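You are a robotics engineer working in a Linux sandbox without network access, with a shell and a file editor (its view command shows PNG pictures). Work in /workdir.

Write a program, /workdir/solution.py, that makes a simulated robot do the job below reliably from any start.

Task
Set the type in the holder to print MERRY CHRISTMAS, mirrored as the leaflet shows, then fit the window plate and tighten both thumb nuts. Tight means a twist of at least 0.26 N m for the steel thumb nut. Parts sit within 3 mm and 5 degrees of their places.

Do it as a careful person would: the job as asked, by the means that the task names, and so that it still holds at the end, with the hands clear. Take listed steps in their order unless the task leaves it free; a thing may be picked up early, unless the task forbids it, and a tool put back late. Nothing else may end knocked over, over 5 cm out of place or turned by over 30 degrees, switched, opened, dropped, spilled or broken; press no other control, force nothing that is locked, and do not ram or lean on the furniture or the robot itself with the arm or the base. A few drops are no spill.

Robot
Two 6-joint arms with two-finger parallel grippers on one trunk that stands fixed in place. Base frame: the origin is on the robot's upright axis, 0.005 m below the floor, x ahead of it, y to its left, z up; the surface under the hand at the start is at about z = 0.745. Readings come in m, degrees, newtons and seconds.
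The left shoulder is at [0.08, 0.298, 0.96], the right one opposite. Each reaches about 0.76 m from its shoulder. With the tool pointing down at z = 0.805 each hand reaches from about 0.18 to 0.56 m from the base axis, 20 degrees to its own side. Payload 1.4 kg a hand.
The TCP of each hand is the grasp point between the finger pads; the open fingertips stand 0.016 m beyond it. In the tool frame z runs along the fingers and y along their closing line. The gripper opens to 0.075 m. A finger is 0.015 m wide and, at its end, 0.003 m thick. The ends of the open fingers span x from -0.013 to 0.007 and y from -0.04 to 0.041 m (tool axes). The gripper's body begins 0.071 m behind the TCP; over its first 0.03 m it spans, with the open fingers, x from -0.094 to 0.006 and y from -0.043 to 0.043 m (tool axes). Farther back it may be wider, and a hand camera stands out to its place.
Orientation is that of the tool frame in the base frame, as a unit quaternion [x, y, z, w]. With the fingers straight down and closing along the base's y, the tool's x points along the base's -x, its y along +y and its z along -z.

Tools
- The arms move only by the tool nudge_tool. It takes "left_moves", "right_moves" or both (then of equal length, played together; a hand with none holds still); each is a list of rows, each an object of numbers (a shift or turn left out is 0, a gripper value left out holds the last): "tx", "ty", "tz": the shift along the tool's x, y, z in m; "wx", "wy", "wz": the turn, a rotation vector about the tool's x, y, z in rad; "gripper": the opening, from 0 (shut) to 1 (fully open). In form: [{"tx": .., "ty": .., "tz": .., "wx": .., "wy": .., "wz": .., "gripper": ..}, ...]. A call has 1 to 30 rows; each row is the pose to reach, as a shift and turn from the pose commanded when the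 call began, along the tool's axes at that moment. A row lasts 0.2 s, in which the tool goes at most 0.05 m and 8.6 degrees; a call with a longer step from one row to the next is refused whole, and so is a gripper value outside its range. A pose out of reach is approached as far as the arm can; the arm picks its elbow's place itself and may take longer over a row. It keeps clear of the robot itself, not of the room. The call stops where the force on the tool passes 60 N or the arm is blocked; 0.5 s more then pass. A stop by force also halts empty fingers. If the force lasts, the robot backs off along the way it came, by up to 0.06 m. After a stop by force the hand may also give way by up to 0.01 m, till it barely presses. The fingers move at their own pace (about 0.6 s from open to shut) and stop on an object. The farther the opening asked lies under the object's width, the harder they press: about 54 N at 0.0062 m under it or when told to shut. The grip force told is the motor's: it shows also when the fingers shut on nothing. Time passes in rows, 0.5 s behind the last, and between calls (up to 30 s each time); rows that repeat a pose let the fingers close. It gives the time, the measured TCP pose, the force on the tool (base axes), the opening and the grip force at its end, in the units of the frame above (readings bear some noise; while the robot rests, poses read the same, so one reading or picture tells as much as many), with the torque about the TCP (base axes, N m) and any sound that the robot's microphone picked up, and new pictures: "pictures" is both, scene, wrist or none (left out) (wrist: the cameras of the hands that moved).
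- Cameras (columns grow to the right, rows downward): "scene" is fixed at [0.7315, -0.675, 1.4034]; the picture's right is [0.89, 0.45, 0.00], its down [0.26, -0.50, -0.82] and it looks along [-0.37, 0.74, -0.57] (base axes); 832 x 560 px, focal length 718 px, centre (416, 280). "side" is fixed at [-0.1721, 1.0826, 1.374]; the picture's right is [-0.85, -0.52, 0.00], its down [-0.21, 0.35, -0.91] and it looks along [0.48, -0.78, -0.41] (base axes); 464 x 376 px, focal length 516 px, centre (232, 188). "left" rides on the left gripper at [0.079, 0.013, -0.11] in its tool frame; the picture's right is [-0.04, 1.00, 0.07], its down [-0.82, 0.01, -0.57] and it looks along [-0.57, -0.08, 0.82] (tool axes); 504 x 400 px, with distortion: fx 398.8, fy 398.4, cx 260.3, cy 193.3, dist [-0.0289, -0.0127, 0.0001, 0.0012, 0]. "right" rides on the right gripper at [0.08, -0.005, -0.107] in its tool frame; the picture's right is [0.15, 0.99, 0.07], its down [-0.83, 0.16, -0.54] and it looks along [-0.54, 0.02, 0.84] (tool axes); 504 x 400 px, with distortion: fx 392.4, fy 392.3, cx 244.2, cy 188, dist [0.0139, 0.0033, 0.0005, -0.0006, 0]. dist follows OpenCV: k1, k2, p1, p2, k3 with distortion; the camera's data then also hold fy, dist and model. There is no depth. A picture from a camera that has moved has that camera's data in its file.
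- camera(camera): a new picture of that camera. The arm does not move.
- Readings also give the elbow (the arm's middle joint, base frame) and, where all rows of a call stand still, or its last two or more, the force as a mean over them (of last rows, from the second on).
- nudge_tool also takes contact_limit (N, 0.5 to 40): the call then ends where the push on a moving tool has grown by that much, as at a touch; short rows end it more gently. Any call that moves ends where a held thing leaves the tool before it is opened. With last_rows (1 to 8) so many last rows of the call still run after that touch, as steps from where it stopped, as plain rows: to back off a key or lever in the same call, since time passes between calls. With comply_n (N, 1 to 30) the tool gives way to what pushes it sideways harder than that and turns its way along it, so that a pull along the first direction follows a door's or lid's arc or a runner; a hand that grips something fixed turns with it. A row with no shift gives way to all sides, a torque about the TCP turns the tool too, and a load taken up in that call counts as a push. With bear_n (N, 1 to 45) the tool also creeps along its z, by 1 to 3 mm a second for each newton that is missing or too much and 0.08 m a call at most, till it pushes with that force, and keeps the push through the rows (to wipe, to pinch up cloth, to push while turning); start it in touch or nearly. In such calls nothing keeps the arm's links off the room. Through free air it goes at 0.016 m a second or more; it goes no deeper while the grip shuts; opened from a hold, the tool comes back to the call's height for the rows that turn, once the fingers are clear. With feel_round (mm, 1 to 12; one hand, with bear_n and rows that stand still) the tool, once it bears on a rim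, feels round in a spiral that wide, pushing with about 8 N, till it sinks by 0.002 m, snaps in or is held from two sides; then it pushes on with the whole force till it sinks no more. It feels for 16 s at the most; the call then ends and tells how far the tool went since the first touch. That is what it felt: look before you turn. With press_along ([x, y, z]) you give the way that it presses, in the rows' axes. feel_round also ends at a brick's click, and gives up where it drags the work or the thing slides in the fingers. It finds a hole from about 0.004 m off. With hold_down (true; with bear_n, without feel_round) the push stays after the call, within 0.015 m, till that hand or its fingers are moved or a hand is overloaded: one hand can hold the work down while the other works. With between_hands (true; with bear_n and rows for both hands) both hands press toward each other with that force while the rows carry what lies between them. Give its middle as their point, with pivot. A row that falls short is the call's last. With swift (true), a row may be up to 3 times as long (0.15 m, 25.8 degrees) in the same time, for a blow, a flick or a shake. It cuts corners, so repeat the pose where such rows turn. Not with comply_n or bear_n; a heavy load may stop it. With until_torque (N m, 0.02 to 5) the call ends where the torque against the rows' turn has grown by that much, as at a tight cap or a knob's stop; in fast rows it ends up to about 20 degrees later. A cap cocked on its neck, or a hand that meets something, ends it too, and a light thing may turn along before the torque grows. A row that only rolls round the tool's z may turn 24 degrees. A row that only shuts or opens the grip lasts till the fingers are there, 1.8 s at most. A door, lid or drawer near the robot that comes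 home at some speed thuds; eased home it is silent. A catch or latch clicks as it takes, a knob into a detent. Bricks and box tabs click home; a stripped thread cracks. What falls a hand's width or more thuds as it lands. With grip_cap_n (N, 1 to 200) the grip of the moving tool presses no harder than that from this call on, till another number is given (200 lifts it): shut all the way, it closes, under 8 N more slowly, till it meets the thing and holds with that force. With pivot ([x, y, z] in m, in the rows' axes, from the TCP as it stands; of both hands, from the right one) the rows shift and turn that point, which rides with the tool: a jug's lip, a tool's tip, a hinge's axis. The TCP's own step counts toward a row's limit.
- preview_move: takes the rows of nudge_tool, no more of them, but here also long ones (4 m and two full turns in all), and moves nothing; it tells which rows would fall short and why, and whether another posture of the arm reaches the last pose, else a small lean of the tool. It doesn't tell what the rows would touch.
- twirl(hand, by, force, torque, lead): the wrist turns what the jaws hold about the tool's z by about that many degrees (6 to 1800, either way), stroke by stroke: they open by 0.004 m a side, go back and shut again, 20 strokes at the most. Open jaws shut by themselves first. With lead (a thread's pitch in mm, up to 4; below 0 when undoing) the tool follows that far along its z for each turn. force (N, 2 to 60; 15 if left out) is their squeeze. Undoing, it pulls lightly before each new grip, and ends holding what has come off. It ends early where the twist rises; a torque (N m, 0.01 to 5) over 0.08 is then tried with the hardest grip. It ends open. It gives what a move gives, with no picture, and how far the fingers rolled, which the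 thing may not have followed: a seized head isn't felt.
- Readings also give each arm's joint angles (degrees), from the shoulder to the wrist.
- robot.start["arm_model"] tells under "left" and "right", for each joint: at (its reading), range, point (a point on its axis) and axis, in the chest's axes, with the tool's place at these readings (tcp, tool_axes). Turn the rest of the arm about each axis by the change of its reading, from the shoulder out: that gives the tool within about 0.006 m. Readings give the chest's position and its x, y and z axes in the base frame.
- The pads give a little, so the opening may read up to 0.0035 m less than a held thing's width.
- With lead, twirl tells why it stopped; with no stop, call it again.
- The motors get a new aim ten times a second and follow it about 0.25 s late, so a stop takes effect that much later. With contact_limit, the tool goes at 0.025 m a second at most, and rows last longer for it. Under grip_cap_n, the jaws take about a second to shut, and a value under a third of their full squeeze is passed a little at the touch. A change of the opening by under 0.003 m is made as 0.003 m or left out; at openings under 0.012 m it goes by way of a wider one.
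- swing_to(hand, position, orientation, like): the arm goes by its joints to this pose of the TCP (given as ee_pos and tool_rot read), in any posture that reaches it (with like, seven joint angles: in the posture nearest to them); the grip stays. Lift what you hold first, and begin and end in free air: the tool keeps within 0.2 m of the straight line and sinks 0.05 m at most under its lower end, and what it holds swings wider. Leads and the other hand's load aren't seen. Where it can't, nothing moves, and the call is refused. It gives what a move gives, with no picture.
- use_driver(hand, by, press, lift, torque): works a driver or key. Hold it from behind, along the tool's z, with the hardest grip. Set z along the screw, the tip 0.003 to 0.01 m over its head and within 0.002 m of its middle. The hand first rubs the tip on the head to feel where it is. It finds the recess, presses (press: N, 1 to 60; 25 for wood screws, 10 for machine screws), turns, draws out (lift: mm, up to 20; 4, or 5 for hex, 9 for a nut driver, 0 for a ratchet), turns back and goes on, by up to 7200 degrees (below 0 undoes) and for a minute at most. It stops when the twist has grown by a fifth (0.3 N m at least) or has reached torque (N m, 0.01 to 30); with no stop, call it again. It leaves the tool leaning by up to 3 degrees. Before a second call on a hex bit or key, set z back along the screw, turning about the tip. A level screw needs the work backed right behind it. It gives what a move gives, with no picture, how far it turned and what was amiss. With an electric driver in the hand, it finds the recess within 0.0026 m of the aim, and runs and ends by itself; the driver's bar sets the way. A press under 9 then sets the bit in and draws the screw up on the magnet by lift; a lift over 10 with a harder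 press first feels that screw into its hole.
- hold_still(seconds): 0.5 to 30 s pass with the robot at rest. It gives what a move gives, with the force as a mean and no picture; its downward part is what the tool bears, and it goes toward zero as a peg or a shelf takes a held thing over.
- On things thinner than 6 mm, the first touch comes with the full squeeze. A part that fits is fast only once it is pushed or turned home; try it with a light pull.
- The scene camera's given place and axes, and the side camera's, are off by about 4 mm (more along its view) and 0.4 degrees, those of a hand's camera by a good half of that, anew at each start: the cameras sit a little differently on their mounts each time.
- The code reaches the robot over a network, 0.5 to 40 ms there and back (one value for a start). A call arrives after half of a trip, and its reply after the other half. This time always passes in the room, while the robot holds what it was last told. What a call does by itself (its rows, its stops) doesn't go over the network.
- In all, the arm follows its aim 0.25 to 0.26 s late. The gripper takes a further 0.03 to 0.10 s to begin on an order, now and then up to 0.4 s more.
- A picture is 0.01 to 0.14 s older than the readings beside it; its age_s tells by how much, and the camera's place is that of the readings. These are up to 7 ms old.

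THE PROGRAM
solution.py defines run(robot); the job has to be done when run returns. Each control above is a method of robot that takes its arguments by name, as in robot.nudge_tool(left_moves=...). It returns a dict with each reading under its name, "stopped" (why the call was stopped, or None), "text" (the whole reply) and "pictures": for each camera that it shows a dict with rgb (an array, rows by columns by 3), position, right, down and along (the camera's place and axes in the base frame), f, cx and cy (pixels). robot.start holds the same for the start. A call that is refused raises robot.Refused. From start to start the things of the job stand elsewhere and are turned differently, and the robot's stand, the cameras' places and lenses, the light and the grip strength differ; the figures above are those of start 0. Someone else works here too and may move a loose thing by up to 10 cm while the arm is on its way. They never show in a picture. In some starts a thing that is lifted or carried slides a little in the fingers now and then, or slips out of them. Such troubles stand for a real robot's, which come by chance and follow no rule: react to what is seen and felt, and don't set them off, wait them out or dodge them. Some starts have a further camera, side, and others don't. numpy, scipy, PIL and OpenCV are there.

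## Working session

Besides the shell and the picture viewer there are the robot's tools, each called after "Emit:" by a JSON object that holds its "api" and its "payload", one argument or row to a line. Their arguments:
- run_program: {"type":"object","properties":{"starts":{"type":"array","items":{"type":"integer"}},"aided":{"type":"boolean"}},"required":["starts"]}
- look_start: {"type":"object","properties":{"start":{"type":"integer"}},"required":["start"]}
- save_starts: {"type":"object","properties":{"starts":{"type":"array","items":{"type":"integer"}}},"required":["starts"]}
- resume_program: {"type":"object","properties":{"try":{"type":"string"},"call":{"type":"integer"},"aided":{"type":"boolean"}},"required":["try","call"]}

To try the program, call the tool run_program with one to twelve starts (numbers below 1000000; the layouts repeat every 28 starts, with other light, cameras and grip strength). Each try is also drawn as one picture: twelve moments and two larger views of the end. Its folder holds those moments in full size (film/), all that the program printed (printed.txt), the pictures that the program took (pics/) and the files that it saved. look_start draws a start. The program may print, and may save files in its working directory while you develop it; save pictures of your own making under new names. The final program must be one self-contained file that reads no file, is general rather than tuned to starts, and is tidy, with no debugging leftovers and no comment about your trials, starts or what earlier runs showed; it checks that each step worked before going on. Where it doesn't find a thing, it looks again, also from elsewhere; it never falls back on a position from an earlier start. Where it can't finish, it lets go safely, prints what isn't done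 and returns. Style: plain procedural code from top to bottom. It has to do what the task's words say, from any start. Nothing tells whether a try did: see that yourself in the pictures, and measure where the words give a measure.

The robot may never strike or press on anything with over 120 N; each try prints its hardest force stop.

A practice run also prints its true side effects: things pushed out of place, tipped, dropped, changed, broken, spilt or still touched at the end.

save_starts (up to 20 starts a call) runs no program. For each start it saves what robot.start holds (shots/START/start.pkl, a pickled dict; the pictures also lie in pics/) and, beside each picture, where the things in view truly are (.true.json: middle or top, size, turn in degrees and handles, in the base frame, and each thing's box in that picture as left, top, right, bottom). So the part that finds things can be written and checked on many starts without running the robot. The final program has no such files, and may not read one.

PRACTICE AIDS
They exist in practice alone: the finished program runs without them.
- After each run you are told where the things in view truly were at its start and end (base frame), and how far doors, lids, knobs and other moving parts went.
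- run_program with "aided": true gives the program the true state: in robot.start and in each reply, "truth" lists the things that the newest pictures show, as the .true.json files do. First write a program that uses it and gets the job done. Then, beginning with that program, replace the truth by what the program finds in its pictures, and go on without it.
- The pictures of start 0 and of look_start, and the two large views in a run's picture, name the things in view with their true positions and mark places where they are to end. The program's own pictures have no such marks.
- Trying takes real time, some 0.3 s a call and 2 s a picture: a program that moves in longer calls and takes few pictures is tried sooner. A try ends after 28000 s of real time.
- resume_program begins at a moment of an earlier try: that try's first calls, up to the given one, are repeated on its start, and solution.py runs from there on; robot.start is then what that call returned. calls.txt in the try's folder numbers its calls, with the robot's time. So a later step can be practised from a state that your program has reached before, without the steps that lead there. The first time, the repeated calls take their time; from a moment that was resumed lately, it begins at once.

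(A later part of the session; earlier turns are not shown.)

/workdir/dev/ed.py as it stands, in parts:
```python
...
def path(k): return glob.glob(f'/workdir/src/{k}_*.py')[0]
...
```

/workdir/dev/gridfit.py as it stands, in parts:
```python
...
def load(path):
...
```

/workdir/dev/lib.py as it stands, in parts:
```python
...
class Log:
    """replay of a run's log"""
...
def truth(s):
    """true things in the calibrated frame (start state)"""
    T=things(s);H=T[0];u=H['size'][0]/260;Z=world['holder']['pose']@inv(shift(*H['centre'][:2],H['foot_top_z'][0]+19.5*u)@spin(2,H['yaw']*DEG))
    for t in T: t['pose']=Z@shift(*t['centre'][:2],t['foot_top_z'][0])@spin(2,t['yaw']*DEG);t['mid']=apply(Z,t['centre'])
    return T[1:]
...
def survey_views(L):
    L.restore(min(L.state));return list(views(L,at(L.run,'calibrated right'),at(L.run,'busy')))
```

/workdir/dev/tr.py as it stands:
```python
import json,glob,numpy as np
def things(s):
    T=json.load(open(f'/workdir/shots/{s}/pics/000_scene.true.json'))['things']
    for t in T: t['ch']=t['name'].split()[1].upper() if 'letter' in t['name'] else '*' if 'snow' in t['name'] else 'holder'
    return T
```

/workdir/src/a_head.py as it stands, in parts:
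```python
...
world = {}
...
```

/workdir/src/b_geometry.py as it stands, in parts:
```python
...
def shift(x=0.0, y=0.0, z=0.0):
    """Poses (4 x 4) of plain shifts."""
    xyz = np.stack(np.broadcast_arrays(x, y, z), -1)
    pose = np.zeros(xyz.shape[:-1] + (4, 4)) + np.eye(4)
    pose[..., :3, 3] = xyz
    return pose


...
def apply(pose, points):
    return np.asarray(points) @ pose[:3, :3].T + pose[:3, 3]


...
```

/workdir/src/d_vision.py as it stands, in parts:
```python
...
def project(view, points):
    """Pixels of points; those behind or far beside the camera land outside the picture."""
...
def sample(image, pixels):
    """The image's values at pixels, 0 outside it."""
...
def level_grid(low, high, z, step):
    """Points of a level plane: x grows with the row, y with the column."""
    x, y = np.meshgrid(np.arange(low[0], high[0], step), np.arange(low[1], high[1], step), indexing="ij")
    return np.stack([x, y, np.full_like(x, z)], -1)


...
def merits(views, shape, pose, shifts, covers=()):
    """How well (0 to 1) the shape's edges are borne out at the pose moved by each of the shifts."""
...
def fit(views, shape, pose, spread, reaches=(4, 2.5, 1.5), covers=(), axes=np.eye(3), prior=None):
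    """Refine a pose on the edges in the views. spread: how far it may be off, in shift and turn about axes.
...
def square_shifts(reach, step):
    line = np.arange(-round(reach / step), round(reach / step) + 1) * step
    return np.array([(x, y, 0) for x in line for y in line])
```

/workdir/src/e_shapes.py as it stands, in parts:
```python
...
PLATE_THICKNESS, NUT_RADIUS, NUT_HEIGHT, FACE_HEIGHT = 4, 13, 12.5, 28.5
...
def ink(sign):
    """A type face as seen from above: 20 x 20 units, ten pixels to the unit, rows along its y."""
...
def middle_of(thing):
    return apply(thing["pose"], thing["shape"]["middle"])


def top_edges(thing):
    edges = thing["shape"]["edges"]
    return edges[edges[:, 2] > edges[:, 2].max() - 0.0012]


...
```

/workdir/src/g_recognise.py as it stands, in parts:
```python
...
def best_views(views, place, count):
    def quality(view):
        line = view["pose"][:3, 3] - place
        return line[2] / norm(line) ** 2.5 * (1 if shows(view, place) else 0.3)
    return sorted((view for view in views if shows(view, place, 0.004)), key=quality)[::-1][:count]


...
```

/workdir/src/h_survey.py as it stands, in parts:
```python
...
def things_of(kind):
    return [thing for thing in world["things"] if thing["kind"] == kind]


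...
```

View /tmp/d.png

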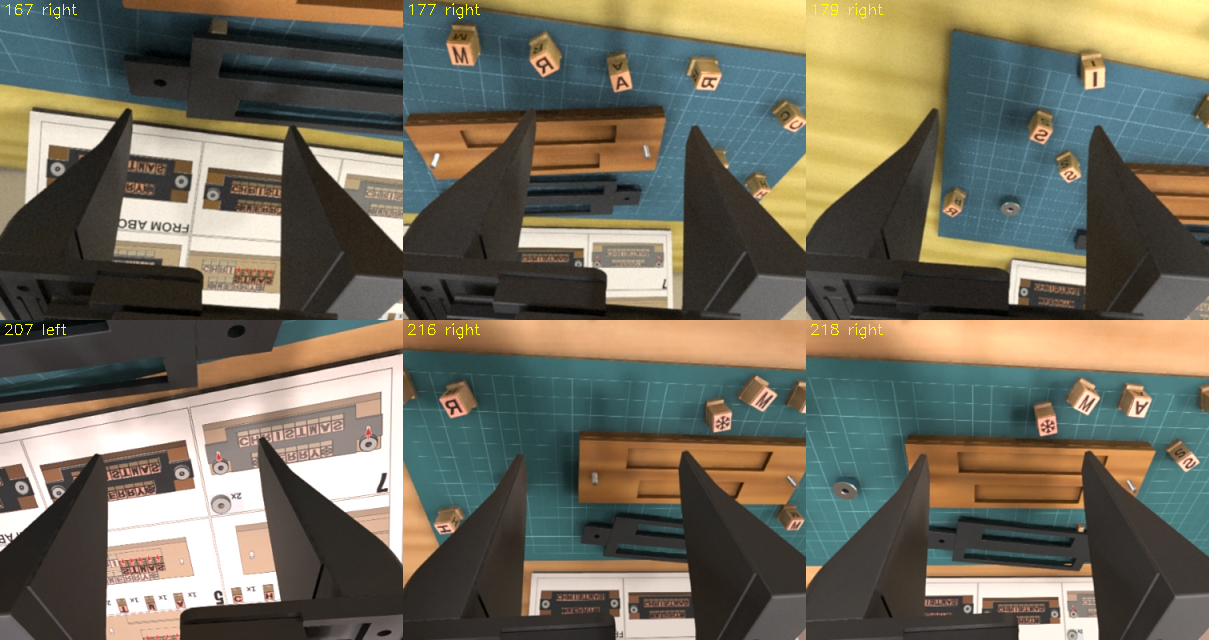

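```bash
cd /workdir; cat src/l_type.py; sed -n '/^FACES/,/^def block_shape/p' src/e_shapes.py | cut -c1-220
```

```text
# ---------------------------------------------------------------- setting the type

def slot_seat(slot):
    """A slot's pose in the holder."""
    row, k = slot
    return shift(*np.array([(len(ROWS[row]) // 2 - k) * 17.5, POCKET_Y[row], -POCKET_DEPTH]) * world["unit"])


def set_blocks():
    return {thing["slot"]: thing for thing in seated_things() if thing["kind"] == "block"}


def off_slot(block):
    """How far along its row a set block is from its place."""
    return (block["seat"] - slot_seat(block["slot"]))[0, 3]


def packed(slot, side):
    """How far from its place a slot's block is when the row is pushed together toward one side (1 or -1)."""
    row, k = slot
    before = k if side > 0 else len(ROWS[row]) - 1 - k
    return side * (POCKET_ENDS[row] - (before + 0.5) * BLOCK_WIDTH) * world["unit"] - slot_seat(slot)[0, 3]


def free_stretch(slot):
    """How far from its place, to either side, a slot's block has room."""
    (row, k), limits = slot, []
    for side in (-1, 1):
        neighbour = set_blocks().get((row, k - side))
        at_end = not 0 <= k - side < len(ROWS[row])
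        limits.append(off_slot(neighbour) + side * 0.5 * world["unit"] if neighbour else
                      packed(slot, side) if at_end else side * 0.012)
    return limits


def open_slots():
    """The slots that may be filled next: each row grows from both ends, so that its play is left for the last block."""
    slots = []
    for row, text in enumerate(ROWS):
        empty = [k for k in range(len(text)) if (row, k) not in set_blocks()]
        slots += [(row, k) for k in sorted(set(empty[:1] + empty[-1:])) if k != len(text) // 2 or len(empty) == 1]
    return slots


def see_face(view, block):
    """Tell whether the view shows a set block's face near where it should be, and note where exactly."""
    holder, face = world["holder"]["pose"], dict(block["shape"], edges=top_edges(block))
    shifts = square_shifts(0.008, 0.0008) @ holder[:3, :3].T
    pose = shift(*shifts[merits([view], face, block["pose"], shifts).argmax()]) @ block["pose"]
    pose = fit([view], face, pose, (0.003, 0.003, 0.0001, 0.002, 0.002, 0.1), (2, 1.5), axes=holder[:3, :3])[0]
    seen = proof(view, dict(block, pose=pose)) > (-0.85 if merit([view], face, pose) > 0.5 else 0.6)
    if seen:
        block.update(pose=pose, seat=inv(holder) @ pose)
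    return seen and abs((block["seat"] - slot_seat(block["slot"]))[1, 3]) < 0.0022


def inspect_type():
    """Look how each set block sits. One that a closer look does not show in its pocket either counts as loose again."""
    view = see_holder()
    for block in [block for block in set_blocks().values() if not see_face(view, block)]:
        dbg("DOUBT", block["slot"])
        views = close_views(middle_of(block), 3)
        if not any(confirm(near, world["holder"]) and see_face(near, block) for near in views) and not plate_is_laid():
            dbg("UNSEATED", block["slot"], (block["seat"] - slot_seat(block["slot"]))[:3, 3] / MM)
            del block["seat"]
            find_again(block)
    dbg("  type", *["%s %.1f %.1f %.0f;" % (b["sign"], off_slot(b) / MM, (b["seat"] - slot_seat(s))[1, 3] / MM, wrap(heading(b["seat"]), np.pi) / DEG) for s, b in sorted(set_blocks().items())])


def shift_block(block, along):
    """Ease a set block off the pocket's floor, move it to so far from its place, and square it."""
    holder = world["holder"]
    way = spin(2, np.pi * (block["seat"][0, 0] < 0))
    change = inv(block["seat"]) @ slot_seat(block["slot"]) @ shift(along, 0, 0.0018) @ way
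    plan = plan_move(block, setting_grips(block), block["pose"][None], ignored=[holder] + seated_things())
    dbg("SHIFT", block["slot"], off_slot(block) / MM, along / MM)
    if plan:
        hand = plan["hand"]
        work_with(hand)
        if close_on(block, plan):
            goal = block["pose"] @ change @ inv(arms[hand]["hold"])
            steer(hand, goal, (0.0005, 0.0009, 2 * DEG, 1 * DEG), tries=5, touching=True)
            let_go(hand, 0.008)
    inspect_type()


def plan_setting(block, slot):
    holder, ways = world["holder"], spin(2, np.array([0, np.pi] if block["sign"] in "HI*" else [0]))
    if block["pose"][2, 2] > 0.99:
        return plan_move(block, setting_grips(block), holder["pose"] @ slot_seat(slot) @ ways, ignored=seated_things())


def insert(hand, slot, bias):
    """Dip the held block's near edge into the pocket, draw it to the wall and its neighbour, and stand it down.

    bias: how far to aim off, along and across the row. Tells whether it went in; if not, it is lifted out again."""
    arm, holder, unit, seat = arms[hand], world["holder"], world["unit"], slot_seat(slot)
    block, outward, (low, high) = arm["held"], np.sign(seat[0, 3]), free_stretch(slot)
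    way = spin(2, np.pi * (arm["hold"][0, 0] * SIDE[hand] > 0))
    room = min((high - low) / 2, 0.0045)
    entry = (high - room if outward > 0 else low + room) + bias[0]
    final = packed(slot, outward) + 0.0005 * outward if outward else entry

    def at(along, across, up, tilt=9 * DEG):
        leaning = shift(0, -12.5 * unit) @ spin(0, tilt) @ shift(0, 12.5 * unit)
        return seat @ shift(along, across * MM + bias[1], (up + POCKET_DEPTH) * unit) @ leaning @ way

    def go(place, sideways, height, **options):
        line_up(hand, place, (sideways * MM, height * MM, 1.5 * DEG, 0.7 * DEG), **options)

    def see_pocket():
        block["pose"] = held_pose(hand)
        confirm(look(hand), holder, 0.003)
        return (inv(seat) @ over_holder(hand))[:3, 3]

    if norm(offset(over_holder(hand), seat)[:3]) > 0.06:
        carry(hand, holder["pose"] @ at(entry, 2.5, 34))
    view = see_held(hand)
    if not (view and confirm(view, holder)):
        return False
    go(at(entry, 2.5, 26), room / MM / 4, 1.5, tries=4)
    if sinks(hand, at(entry, 2.5, 17)) and sinks(hand, at(entry, 2.5, 4)):
        see_pocket()
        go(at(entry, 2.5, 3), 1.2, 2, tries=2, touching=True)
        go(at(entry, 2.5, -2.2), 1.5, 0.9, tries=2, touching=True)
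        dbg("  dipped", offset(inv(seat) @ over_holder(hand), way) / np.repeat((MM, DEG), 3))
        go(at(final, -1.3, -2.5), 0.8, 1.2, tries=2, touching=True)
        go(at(final, -1.3, -6.5), 0.5, 1, tries=1, touching=True)
        dbg("  down", offset(inv(seat) @ over_holder(hand), way) / np.repeat((MM, DEG), 3))
        glide(hand, tool_for(hand, at(final, 0, -8, 0)), 0.004)
        along, across, up = see_pocket()
        dbg("  SEATED", slot, offset(inv(seat) @ over_holder(hand), way) / np.repeat((MM, DEG), 3))
        if up < 0.003 and arm["held"]:
            block.update(slot=slot, seat=seat @ shift(along) @ way)
            relocate(holder, holder["pose"])
            let_go(hand, 0.008)
            return True
    rise_to(hand, 32 * unit)
    return False


def set_aside(hand):
    """Put down what the hand holds, on a free spot. Tells whether it is then seen there."""
    thing = arms[hand]["held"]
    if not thing:
        return False
    goals, costs = plate_stages(thing) if thing["kind"] == "plate" else spot_poses(thing, held_pose(hand))
    costs = costs + strain(hand, goals @ inv(arms[hand]["hold"]))
    return put_down(hand, goals[costs.argmin()])


def set_block(block, slot, plan):
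    """Take a block to its slot. If it does not go in, it is put aside and the slot is looked into."""
    hand = plan["hand"]
    if take(block, plan):
        for bias in np.array([(0, 0), (0, -1), (1.2, 1.2), (-1.2, -2)]) * MM:
            if not arms[hand]["held"] or insert(hand, slot, bias):
                break
    refused, lost = bool(arms[hand]["held"]), "seat" not in block and not set_aside(hand)
    inspect_type()
    if lost:
        find_again(block)
    if refused:
        look_closely((world["holder"]["pose"] @ slot_seat(slot))[:3, 3] + 0.012 * UP)
    mark("set")


def make_gap(slot):
    """If a slot's neighbours leave it too little room, push one of them aside. Tells whether it did."""
    (row, k), (low, high) = slot, free_stretch(slot)
    gains = [(side * (packed(block["slot"], side) - off_slot(block)), side, block) for side in (-1, 1)
             for block in [set_blocks().get((row, k - side))] if block]
    gain, side, block = max(gains, key=lambda one: one[0], default=(0, 0, None))
    if high - low < 0.0032 and gain > 0.0009:
        shift_block(block, packed(block["slot"], side) + side * 0.0005)
        return True
    return False


def true_up_type(slack):
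    """Even out the rows till every block is square and within the slack of its place."""
    for _ in range(8):
        errors = {slot: max(abs(off_slot(block)) / slack, abs(wrap(heading(block["seat"]), np.pi)) / (3.5 * DEG))
                  for slot, block in set_blocks().items()}
        if open_slots() or max(errors.values()) < 1:
            return
        block = set_blocks()[max(errors, key=errors.get)]
        shift_block(block, 0.0006 * np.sign(off_slot(block)))


def set_type():
    """Fill both rows."""
    for _ in range(90):
        if not open_slots():
            true_up_type(0.0021)
        slots = open_slots()
        if not slots:
            return
        bring_holder_near()
        if make_ready([thing for thing in loose_things() if is_over_holder(middle_of(thing))]):
            continue
        blocks = loose_things(["block"])
        pairs = [(block, (row, k)) for row, k in slots for block in blocks if block["sign"] == ROWS[row][k]]
        plans = [(plan_setting(block, slot), block, slot) for block, slot in pairs]
        plan, block, slot = min((one for one in plans if one[0]), key=lambda one: one[0]["cost"], default=[None] * 3)
        if plan:
            if not make_gap(slot):
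                set_block(block, slot, plan)
        elif not make_ready([block for block, _ in pairs] + [block for block in blocks if not block["sign"]]):
            find_all_again()
    raise Unfinished("not every block could be set")


FACES = {
    "A": (2.1, 9, 6.1, [(-5.1, -7, 0, 7, 5.1, -7), (-3, -2, 3, -2)]),
    "C": (2.2, 9, 9, [(-4.6, 3.4, -2.3, 5.2, 1, 5.4, 3.4, 4.2, 4.6, 1.4, 4.6, -1.4, 3.4, -4.2, 1, -5.4, -2.3, -5.2,
                       -4.6, -3.4)]),
    "E": (2.6, 5.4, 6.7, [(-6, 5.8, 6, 5.8), (-6, -5.8, 6, -5.8), (4, -6, 4, 6), (-3.7, 0, 4, 0)]),
    "H": (2.5, 9, 6.2, [(-4, -7, -4, 7), (4, -7, 4, 7), (-4, 0.2, 4, 0.2)]),
    "I": (2.9, 9, 7.1, [(0, -7, 0, 7)]),
    "M": (1.5, 9, 7, [(-3.7, -7, -3.7, 7), (3.7, -7, 3.7, 7), (-3.4, 7, 0, -6.3, 3.4, 7)]),
    "R": (2.3, 9, 6.2, [(4.1, -7, 4.1, 7), (4, 5.4, -1.8, 5.5, -4.3, 3.7, -4.3, 1.3, -2, -0.6, 4, -0.4),
                        (-1.3, -0.8, -5.2, -7)]),
    "S": (2.4, 9, 9, [(-4, 4.5, -1.3, 6, 2, 5.8, 4.1, 4, 3.6, 1.4, -4, -0.9, -4.7, -4, -2.1, -5.8, 2.3, -5.7, 4.5, -3.9)]),
    "T": (2.8, 5.8, 7, [(-6, 6.1, 6, 6.1), (0, -7, 0, 6)]),
    "Y": (2.5, 9, 6.8, [(-4.9, 7, 0, -1, 4.9, 7), (0, -1, 0, -7)]),
    "*": (1.2, 9, 9, [(0, 0, 0, 6.9), (-2, 6.05, 0, 4.15, 2, 6.05)]),
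}


def holder_shape(unit):
    """Origin in the middle of the top face, y toward the short pocket."""
    edges = [edge_loop(rectangle(130, 42), 0, 4), edge_loop(rectangle(130, 42), -HOLDER_HEIGHT, 8)]
    for half_length, y in zip(POCKET_ENDS, POCKET_Y):
        edges += [edge_loop(rectangle(half_length, 13.2, y)[::-1], 0, 4, UP),
                  edge_loop(rectangle(half_length, 13.2, y), -POCKET_DEPTH, 6, UP)]
    boxes = [box(130, 42, -HOLDER_HEIGHT, -POCKET_DEPTH), box(130, 7.8, -HOLDER_HEIGHT, 0)]
    for side in (1, -1):
        boxes += [box(130, 3.9, -HOLDER_HEIGHT, 0, 0, side * 38.1), box(25.35, 42, -HOLDER_HEIGHT, 0, side * 104.65),
                  box(34.1, 21, -HOLDER_HEIGHT, 0, side * 95.9, 21), box(3, 3, -1, STUD_HEIGHT, side * STUD_X)]
    return shape_of(edges, boxes, unit)


def plate_shape(unit):
    """Origin in the middle of the lower face, y toward the short window."""
    side = [(97.5, -40), (97.5, -17), (134, -17), (134, 17), (97.5, 17), (97.5, 40)]
    edges = [edge_loop(circle(3.5, 10, x), PLATE_THICKNESS, 3) for x in (STUD_X, -STUD_X)]
    for z, step in ((PLATE_THICKNESS, 4), (0, 8)):
        edges += [edge_loop(corners, z, step) for corners in
                  (side + [(-x, -y) for x, y in side], rectangle(81.5, 10.7, -21), rectangle(64, 10.7, 21))]
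    parts = [(81.5, 10.3, 0, 0)]
    for s in (1, -1):
        parts += [(97.5, 4.15, 0, s * 35.85), (8, 40, s * 89.5, 0), (16.75, 20, s * 80.75, 20), (26.25, 17, s * 107.75, 0)]
    return shape_of(edges, [box(a, b, 0, PLATE_THICKNESS, x, y) for a, b, x, y in parts], unit)


def nut_shape(unit):
    """Origin in the middle of the lower face of its collar."""
    edges = [edge_loop(circle(NUT_RADIUS, 40), NUT_HEIGHT, 9), edge_loop(circle(3, 14)[::-1], NUT_HEIGHT, 9, UP)]
    return shape_of(edges, [box(NUT_RADIUS * np.cos(a), NUT_RADIUS * np.sin(a), 0, NUT_HEIGHT)
                            for a in np.array([22, 45, 68]) * DEG], unit)


@functools.cache
def ink(sign):
    """A type face as seen from above: 20 x 20 units, ten pixels to the unit, rows along its y."""
    width, half_width, half_height, strokes = FACES[sign]
    image = np.zeros((201, 201), np.uint8)
    for stroke, angle in itertools.product(strokes, np.arange(6 if sign == "*" else 1) * 60 * DEG):
        corners = np.reshape(stroke, (-1, 2)) @ spin(2, angle)[:2, :2]
        cv2.polylines(image, [np.int32(corners * 10 + 100.5)], False, 1, round(width * 10 - 0.5))
    away = np.abs(np.arange(-100, 101)) / 10
    return image * (away <= half_width) * (away[:, None] <= half_height)


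@functools.cache
def block_shape(unit, sign=None):
```

```bash
cd /workdir/dev; cat > k3.py <<'E'
from lib import *
dbg=lambda *a:None
out=[]
for run in sorted(glob.glob('/workdir/runs/029_*')+glob.glob('/workdir/runs/030_*')):
    run=os.path.basename(run);s=int(run.split('start')[1])
    try: L=Log(run);V=survey_views(L)
    except Exception as e: print(run,type(e));continue
    T=[t for t in truth(s)]
    for b in things_of('block'):
        if b['sign']!='S' or b['pose'][2,2]<0.99: continue
        t=min(T,key=lambda t:norm(t['mid'][:2]-middle_of(b)[:2]));d=norm(t['mid'][:2]-middle_of(b)[:2])
        ok=np.sign(t['pose'][:3,0]@b['pose'][:3,0]) if d<0.015 else 0
        P=[]
        for v in best_views(V,middle_of(b),3):
            face=dict(b['shape'],edges=top_edges(b));sh=square_shifts(0.005,0.0007);p=b['pose']
            p=shift(*sh[merits([v],face,p,sh).argmax()])@p;p=fit([v],face,p,(0.003,0.003,0.0001,0.002,0.002,0.1),(2,1.5))[0]
            g=level_grid((-10,-10),(10.1,10.1),FACE_HEIGHT,0.5)*world['unit']
            P.append(sample(v['rgb'],project(v,apply(p,g)))[...,0])
        out.append((run,ok,np.array(P)))
pickle.dump(out,open('/tmp/S.pkl','wb'))
print([(r[:3]+r[9:],int(o)) for r,o,_ in out if o])
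M=np.mean([p[::int(o),::int(o)]/p[6:-6,6:-6].mean() for r,o,P in out if o for p in P],0)
ims=[M.T[::-1]*130,(M-M[::-1,::-1]).T[::-1]*400+128,255-cv2.resize(cv2.GaussianBlur(np.float32(ink('S')),(0,0),5),(41,41))[::-1]*200]
cv2.imwrite('/tmp/d.png',cv2.resize(np.hstack(ims).clip(0,255),None,fx=6,fy=6,interpolation=cv2.INTER_CUBIC))
E
python k3.py
```

```text
029_start12 <class 'FileNotFoundError'>
[('02910', 1), ('02914', -1), ('02917', 1), ('02919', 1), ('02922', 1), ('02925', 1), ('02926', 1), ('02927', 1), ('0293', 1), ('0300', 1), ('03010', 1), ('03012', 1), ('03014', 1), ('03018', 1), ('03020', 1), ('03024', 1), ('03025', 1), ('03027', 1), ('0305', 1), ('0306', 1)][ WARN:0@13.260] global loadsave.cpp:1063 imwrite_ Unsupported depth image for selected encoder is fallbacked to CV_8U.
```

View /tmp/d.png

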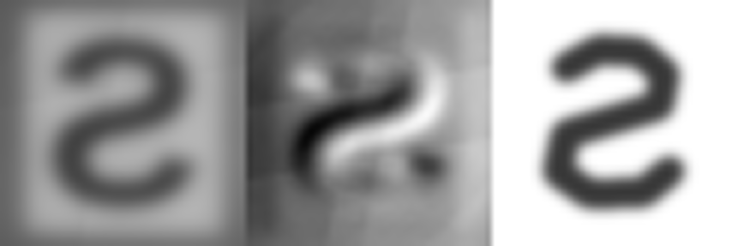

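```bash
cd /workdir/dev; cat > k4.py <<'E'
from lib import *
out=pickle.load(open('/tmp/S.pkl','rb'))
T=-cv2.GaussianBlur(np.float32(ink('S')),(0,0),7)[20:181:5,35:166:5].T.copy()
def f(p):
    p=cv2.resize(np.float32(p),None,fx=2,fy=2,interpolation=cv2.INTER_CUBIC);t=cv2.resize(T,None,fx=2,fy=2,interpolation=cv2.INTER_CUBIC)
    return cv2.matchTemplate(p,t,cv2.TM_CCOEFF_NORMED).max()-cv2.matchTemplate(p,t[::-1,::-1].copy(),cv2.TM_CCOEFF_NORMED).max()
print('; '.join('%s %d %s'%(r[9:],o,np.array([f(p)*100 for p in P]).round(1)) for r,o,P in out))
E
python k4.py; cat ed.py; cat ../src/n_nuts.py
```

```text
10 0 [3.9 4.8 4.7]; 10 1 [3.7 4.  4.6]; 14 -1 [-3.3 -4.2 -6.9]; 17 0 [4.1 3.5 4.5]; 17 1 [3.5 4.6 3.7]; 19 0 [-3.4 -4.4 -3.7]; 19 1 [4.8 4.7 4.7]; 22 0 [5.1 4.2 3.8]; 22 1 [4.6 4.4 4. ]; 25 1 [4.  5.  5.2]; 25 0 [3.4 3.3 5.8]; 26 1 [4.5 5.7 4. ]; 26 0 [3.7 3.9 7.4]; 27 1 [3.9 4.6 5.4]; 3 1 [5.  3.8 5.7]; 0 1 [3.2 4.3 2.6]; 0 0 [5.2 4.6 4.3]; 10 0 [-4.2 -5.8 -4.3]; 10 1 [3.4 5.4 4.9]; 12 1 [3.8 5.1 3.8]; 12 0 [4.7 5.1 2.7]; 14 1 [3.9 3.3 3.4]; 18 0 [3.6 2.9 1.9]; 18 1 [4.8 4.6 3.2]; 2 0 [3.6 4.6 2.9]; 2 0 [ 0.5  4.6 -2.3]; 20 0 [5.5 3.9 4.3]; 20 1 [5.1 1.4 3.8]; 24 1 [4.3 4.4 5.1]; 24 0 [4.1 5.9 3.9]; 25 1 [ 5.5 -2.6  5.8]; 25 0 [5.  2.6 3.9]; 27 1 [6.2 5.4 5.6]; 5 0 [5.6 3.8 4. ]; 5 1 [4.3 4.5 3.8]; 6 0 [3.9 4.6 3.7]; 6 1 [4.2 5.4 2.9]
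import glob,re
def path(k): return glob.glob(f'/workdir/src/{k}_*.py')[0]
def sub(k,*pairs):
    s=open(path(k)).read()
    for a,b in zip(pairs[::2],pairs[1::2]):
        assert a in s,(k,a);s=s.replace(a,b)
    open(path(k),'w').write(s)
def fn(name,text):
    """replace the function name by text"""
    for p in glob.glob('/workdir/src/*.py'):
        s=open(p).read();m=re.search(r'^def %s\(.*?\n\n\n'%name,s,flags=re.M|re.S)
        if m: open(p,'w').write(s[:m.start()]+(text.strip('\n')+'\n\n\n' if text else '')+s[m.end():]);return
    raise KeyError(name)
# ---------------------------------------------------------------- the thumb nuts

def upright_grips(nut):
    return [(grip_pose(nut["pose"][:3, 3] + [0, 0, 0.0055], spin(2, yaw * DEG)[:3, 1], 0), 2 * NUT_RADIUS * world["unit"], 0)
            for yaw in range(0, 360, 15)]


def nut_of(hand):
    """The nut on the stud at a hand's side, or None."""
    return next((thing for thing in seated_things() if thing.get("stud") == hand), None)


def on_stud(hand, height):
    """The point so many units above the holder on the axis of the stud at a hand's side."""
    return apply(world["holder"]["pose"], stud_place(-SIDE[hand], height))


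def upright(tips, yaw):
    """Tool poses straight down with the fingers' ends round given points."""
    return shift(*np.transpose(tips)) @ spin(2, yaw) @ spin(1, np.pi) @ shift(*-PADS)


def pads_of(hand):
    return apply(tool(hand), PADS)


def yaw_of(hand):
    return heading(tool(hand) @ spin(1, np.pi))


def stroke_ends(hand):
    """The yaws at which a clockwise stroke of up to 160 degrees round the hand's stud begins and ends."""
    yaws = np.arange(170, -171, -2) * DEG
    q, room = readings_for(hand, upright(on_stud(hand, NUT_HEIGHT), yaws))
    yaws = yaws[(room > 7 * DEG) & (body_room(hand, q) > 0.012)]
    if len(yaws) < 45:
        raise Unfinished("a stud is out of reach")
    middle, half = (yaws[0] + yaws[-1]) / 2, min((yaws[0] - yaws[-1]) / 2, 80 * DEG)
    return middle + half, middle - half


def roll_to(hand, tips, yaw):
    """Turn the upright hand about its own axis while the fingers' ends go to a point."""
    start, first = pads_of(hand), yaw_of(hand)
    shares = ramp(abs(yaw - first) / (7.2 * DEG))
    path = upright(start + np.minimum(4 * shares, 1)[:, None] * (tips - start), first + shares * (yaw - first))
    follow(hand, readings_for(hand, path)[0])


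def start_nut(hand):
    """Slip the held nut over the stud and give it a first turn. Tells whether it did.

    The nut first touches the plate, which tells how high it is."""
    holder, nut, arm, unit = world["holder"], arms[hand]["held"], arms[hand], world["unit"]
    tip, corner = stud_place(-SIDE[hand], STUD_HEIGHT), np.array([-86 * SIDE[hand], 24, PLATE_THICKNESS]) * unit

    def at(place, x, y, up):
        yaw = heading(spin(1, np.pi) @ arm["hold"]) - heading(holder["pose"]) - 25 * DEG * SIDE[hand]
        return shift(*place + np.array([x, y, up]) * MM) @ spin(2, yaw)

    def sees_holder(reach, level):
        return arm["held"] and confirm(see_held(hand) or look(hand), holder, reach, level)

    if not (carry(hand, holder["pose"] @ at(corner, 0, 0, 30)) and sees_holder(0.01, False)):
        return False
    line_up(hand, at(corner, 0, 0, 20), (0.0015, 0.003, 1 * DEG, 3 * DEG), tries=2)
    sinks(hand, at(corner, 0, 0, -7))
    gap = over_holder(hand)[2, 3] - corner[2]
    if gap > 0.009:
        del world["plate"]["seat"]
        return False
    arm["hold"] = above(arm["hold"], gap)
    rise_to(hand, tip[2] + 0.007)
    line_up(hand, at(tip, 0, 0, 6), (0.003, 0.002, 1 * DEG, 3 * DEG), tries=2)
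    for x, y in [(0, 0)] + circle(1.5, 6)[::2] + circle(1.5, 6)[1::2] + circle(3, 8):
        if not sees_holder(0.004, True):
            return False
        line_up(hand, at(tip, x, y, 2.5), (0.0006, 0.001, 1 * DEG, 3 * DEG), tries=4)
        sinks(hand, at(tip, x, y, -8))
        if arm["held"] and over_holder(hand)[2, 3] < tip[2] - 0.003:
            roll_to(hand, pads_of(hand) - [0, 0, 0.004], stroke_ends(hand)[1])
            nut.update(stud=hand, seat=at(tip, 0, 0, -6), twists=[])
            let_go(hand)
            return True
        rise_to(hand, tip[2] + 0.004)
    return False


def place_nuts():
    """Start a nut on each stud."""
    holder = world["holder"]
    for count in range(18):
        hands, nuts = [hand for hand in HANDS if not nut_of(hand)], loose_things(["nut"])
        if not hands:
            return
        bring_holder_near()
        yaws = spin(2, np.arange(0, 360, 30) * DEG)
        plans = [(plan_move(nut, upright_grips(nut), shift(*on_stud(hand, STUD_HEIGHT)) @ yaws, 0, [hand], [holder]), nut)
                 for hand in hands for nut in nuts if nut["pose"][2, 2] > 0.995]
        plan, nut = min((one for one in plans if one[0]), key=lambda one: one[0]["cost"], default=(None, None))
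        if plan and plan["cost"] < 1 + count / 6:
            hand = plan["hand"]
            known = take(nut, plan) and start_nut(hand) or set_aside(hand)
            see_holder()
            if not known:
                find_again(nut)
            if "seat" not in world["plate"]:
                inspect_plate()
                fit_plate()
            mark("nut")
        elif not make_ready(nuts):
            find_all_again()
    raise Unfinished("the thumb nuts did not go on")


def open_round_nut(hand, gape=GAPE):
    grip(hand, 2 * NUT_RADIUS * world["unit"] + gape)


def hold_down(hand):
    """Press the fingers' ends on the plate, close beside the nut, so that the holder stays put."""
    open_round_nut(hand, 0.003)
    glide(hand, above(tool(hand), on_stud(hand, 0)[2] - pads_of(hand)[2]), 0.004)
    press(hand, 18)


def stand_on_plate(hand):
    """Bring the fingers down round the nut on the hand's stud. Tells whether they got to the plate."""
    yaw = -10 * DEG * SIDE[hand]
    travel(hand, upright(on_stud(hand, 45), yaw), FULL_OPENING)
    if not confirm(look(hand), world["holder"], 0.014):
        return False
    glide(hand, upright(on_stud(hand, 11), yaw), width=2 * NUT_RADIUS * world["unit"] + GAPE)
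    steer(hand, upright(on_stud(hand, 9), yaw), (0.001, 0.002, 1.5 * DEG, 4 * DEG), PADS, tries=3)
    hold_down(hand)
    dbg("  standing", hand, (pads_of(hand) - on_stud(hand, PLATE_THICKNESS)) / MM)
    return pads_of(hand)[2] < on_stud(hand, PLATE_THICKNESS + 6)[2]


def centre_on(hand, axis):
    """A guessed point of the gripped nut's axis, moved to half way between the pads."""
    closing = tool(hand)[:3, 1] * [1, 1, 0]
    return axis + closing * ((pads_of(hand) - axis) @ closing)


def grasp_nut(hand, axis, yaw):
    """Open the fingers, turn them to a yaw round a point of the nut's axis, and grip. Tells whether they hold the nut."""
    open_round_nut(hand)
    roll_to(hand, axis, yaw)
    steer(hand, upright(axis, yaw), (0.0015, 0.0013, 2 * DEG, 4 * DEG), PADS, tries=2, touching=True)
    return abs(grip(hand, 0) - 2 * NUT_RADIUS * world["unit"] + 0.001) < 0.003


def run_down(hand, axis):
    """Turn the gripped nut through a stroke, in parts, till it resists. Gives the axis as felt, and whether it did."""
    arm, height = arms[hand], pads_of(hand)[2] - 0.001
    for yaw in np.linspace(yaw_of(hand), stroke_ends(hand)[1], 5)[1:]:
        roll_to(hand, np.r_[axis[:2], height], yaw)
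        dbg("  part", (arm["q"][5] - arm["aim"][5]) / DEG, arm["width"] / MM, (pads_of(hand) - axis) / MM, axis / MM, pads_of(OTHER[hand]) / MM)
        if arm["unsure"] or arm["q"][5] - arm["aim"][5] > -0.2 * DEG:
            return axis, True
        axis = centre_on(hand, axis)
    return axis, False


def twist_home(hand):
    """Twist the gripped nut on, step by step, for as long as it resists. Gives the twist that it bore.

    The readings rise and fall as the knurls slip past the pads."""
    twists = [press(hand, 4, 0.65)]
    for _ in range(10):
        twists.append(press(hand, 4, 0.65))
        borne = sorted(twists[-5:])[-2]
        dbg("  twist", np.array(twists[-2:]), yaw_of(hand) / DEG, arms[hand]["width"] / MM, pads_of(hand) / MM, pads_of(OTHER[hand]) / MM)
        if max(twists[-2:]) < ROLL_FRICTION + 0.03 or borne > FIRM:
            break
    press(hand, 0)
    return borne


def is_tight(nut):
    """Whether the nut bore a firm twist in the last grip or, where the pads slip, enough of a twist in the last three."""
    twists = [0, 0, 0] + nut["twists"]
    return twists[-1] > FIRM or min(twists[-3:]) > TIGHT + ROLL_FRICTION


def screw_down(hand):
    """Tighten the nut that the hand stands over as far as it goes. Tells whether the hand then stands on the plate again."""
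    nut, first = nut_of(hand), stroke_ends(hand)[0]
    press(hand, 1)
    axis, resists, hard_grips = pads_of(hand) + [0, 0, 0.004], is_tight(nut), 0
    for _ in range(28):
        if arms[OTHER[hand]]["unsure"]:
            press(OTHER[hand], 18)
        for yaw in (first - 80 * DEG, first - 10 * DEG) if resists else [first]:
            if not grasp_nut(hand, axis, yaw):
                return False
            axis = centre_on(hand, axis)
        if resists:
            nut["twists"].append(twist_home(hand))
            resists = nut["twists"][-1] > ROLL_FRICTION + 0.1
            hard_grips += resists
            if is_tight(nut) or hard_grips > 5:
                open_round_nut(hand)
                roll_to(hand, axis, -10 * DEG * SIDE[hand])
                hold_down(hand)
                return True
        if not resists:
            axis, resists = run_down(hand, axis)
    return False


def nut_is_on(hand):
    """Look whether there is a nut on the hand's stud."""
    holder, shape = world["holder"], nut_of(hand)["shape"]
    shifts = (square_shifts(0.001, 0.0005)[:, None] + np.arange(-0.002, 0.015, 0.0005)[:, None] * UP).reshape(-1, 3)
    work_with(hand)
    for yaw in (0, -40 * DEG * SIDE[hand]):
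        travel(hand, upright(on_stud(hand, 50), yaw), FULL_OPENING)
        view = look(hand)
        confirm(view, holder)
        scores = merits([view], shape, shift(*on_stud(hand, PLATE_THICKNESS)), shifts)
        dbg("  NUT", hand, scores.max(), shifts[scores.argmax()] / MM)
        if scores.max() > 0.33:
            return True
    return False


def tighten_nuts():
    """Each hand tightens its nut while the other holds the holder down; then both nuts are tried once more."""
    for _ in range(5):
        place_nuts()
        work_with(HANDS[0])
        done = all(stand_on_plate(hand) for hand in HANDS) and all(screw_down(hand) for hand in 2 * HANDS)
        mark("screwed")
        for hand in HANDS:
            if pads_of(hand)[2] < on_stud(hand, 30)[2]:
                press(hand, 0)
                open_round_nut(hand)
                glide(hand, above(tool(hand), 0.045), 0.012)
        if done and all(is_tight(nut_of(hand)) for hand in HANDS):
            return
        see_holder()
        for hand in HANDS:
            if not nut_is_on(hand):
                find_again(nut_of(hand))
    raise Unfinished("a thumb nut is not tight")
```

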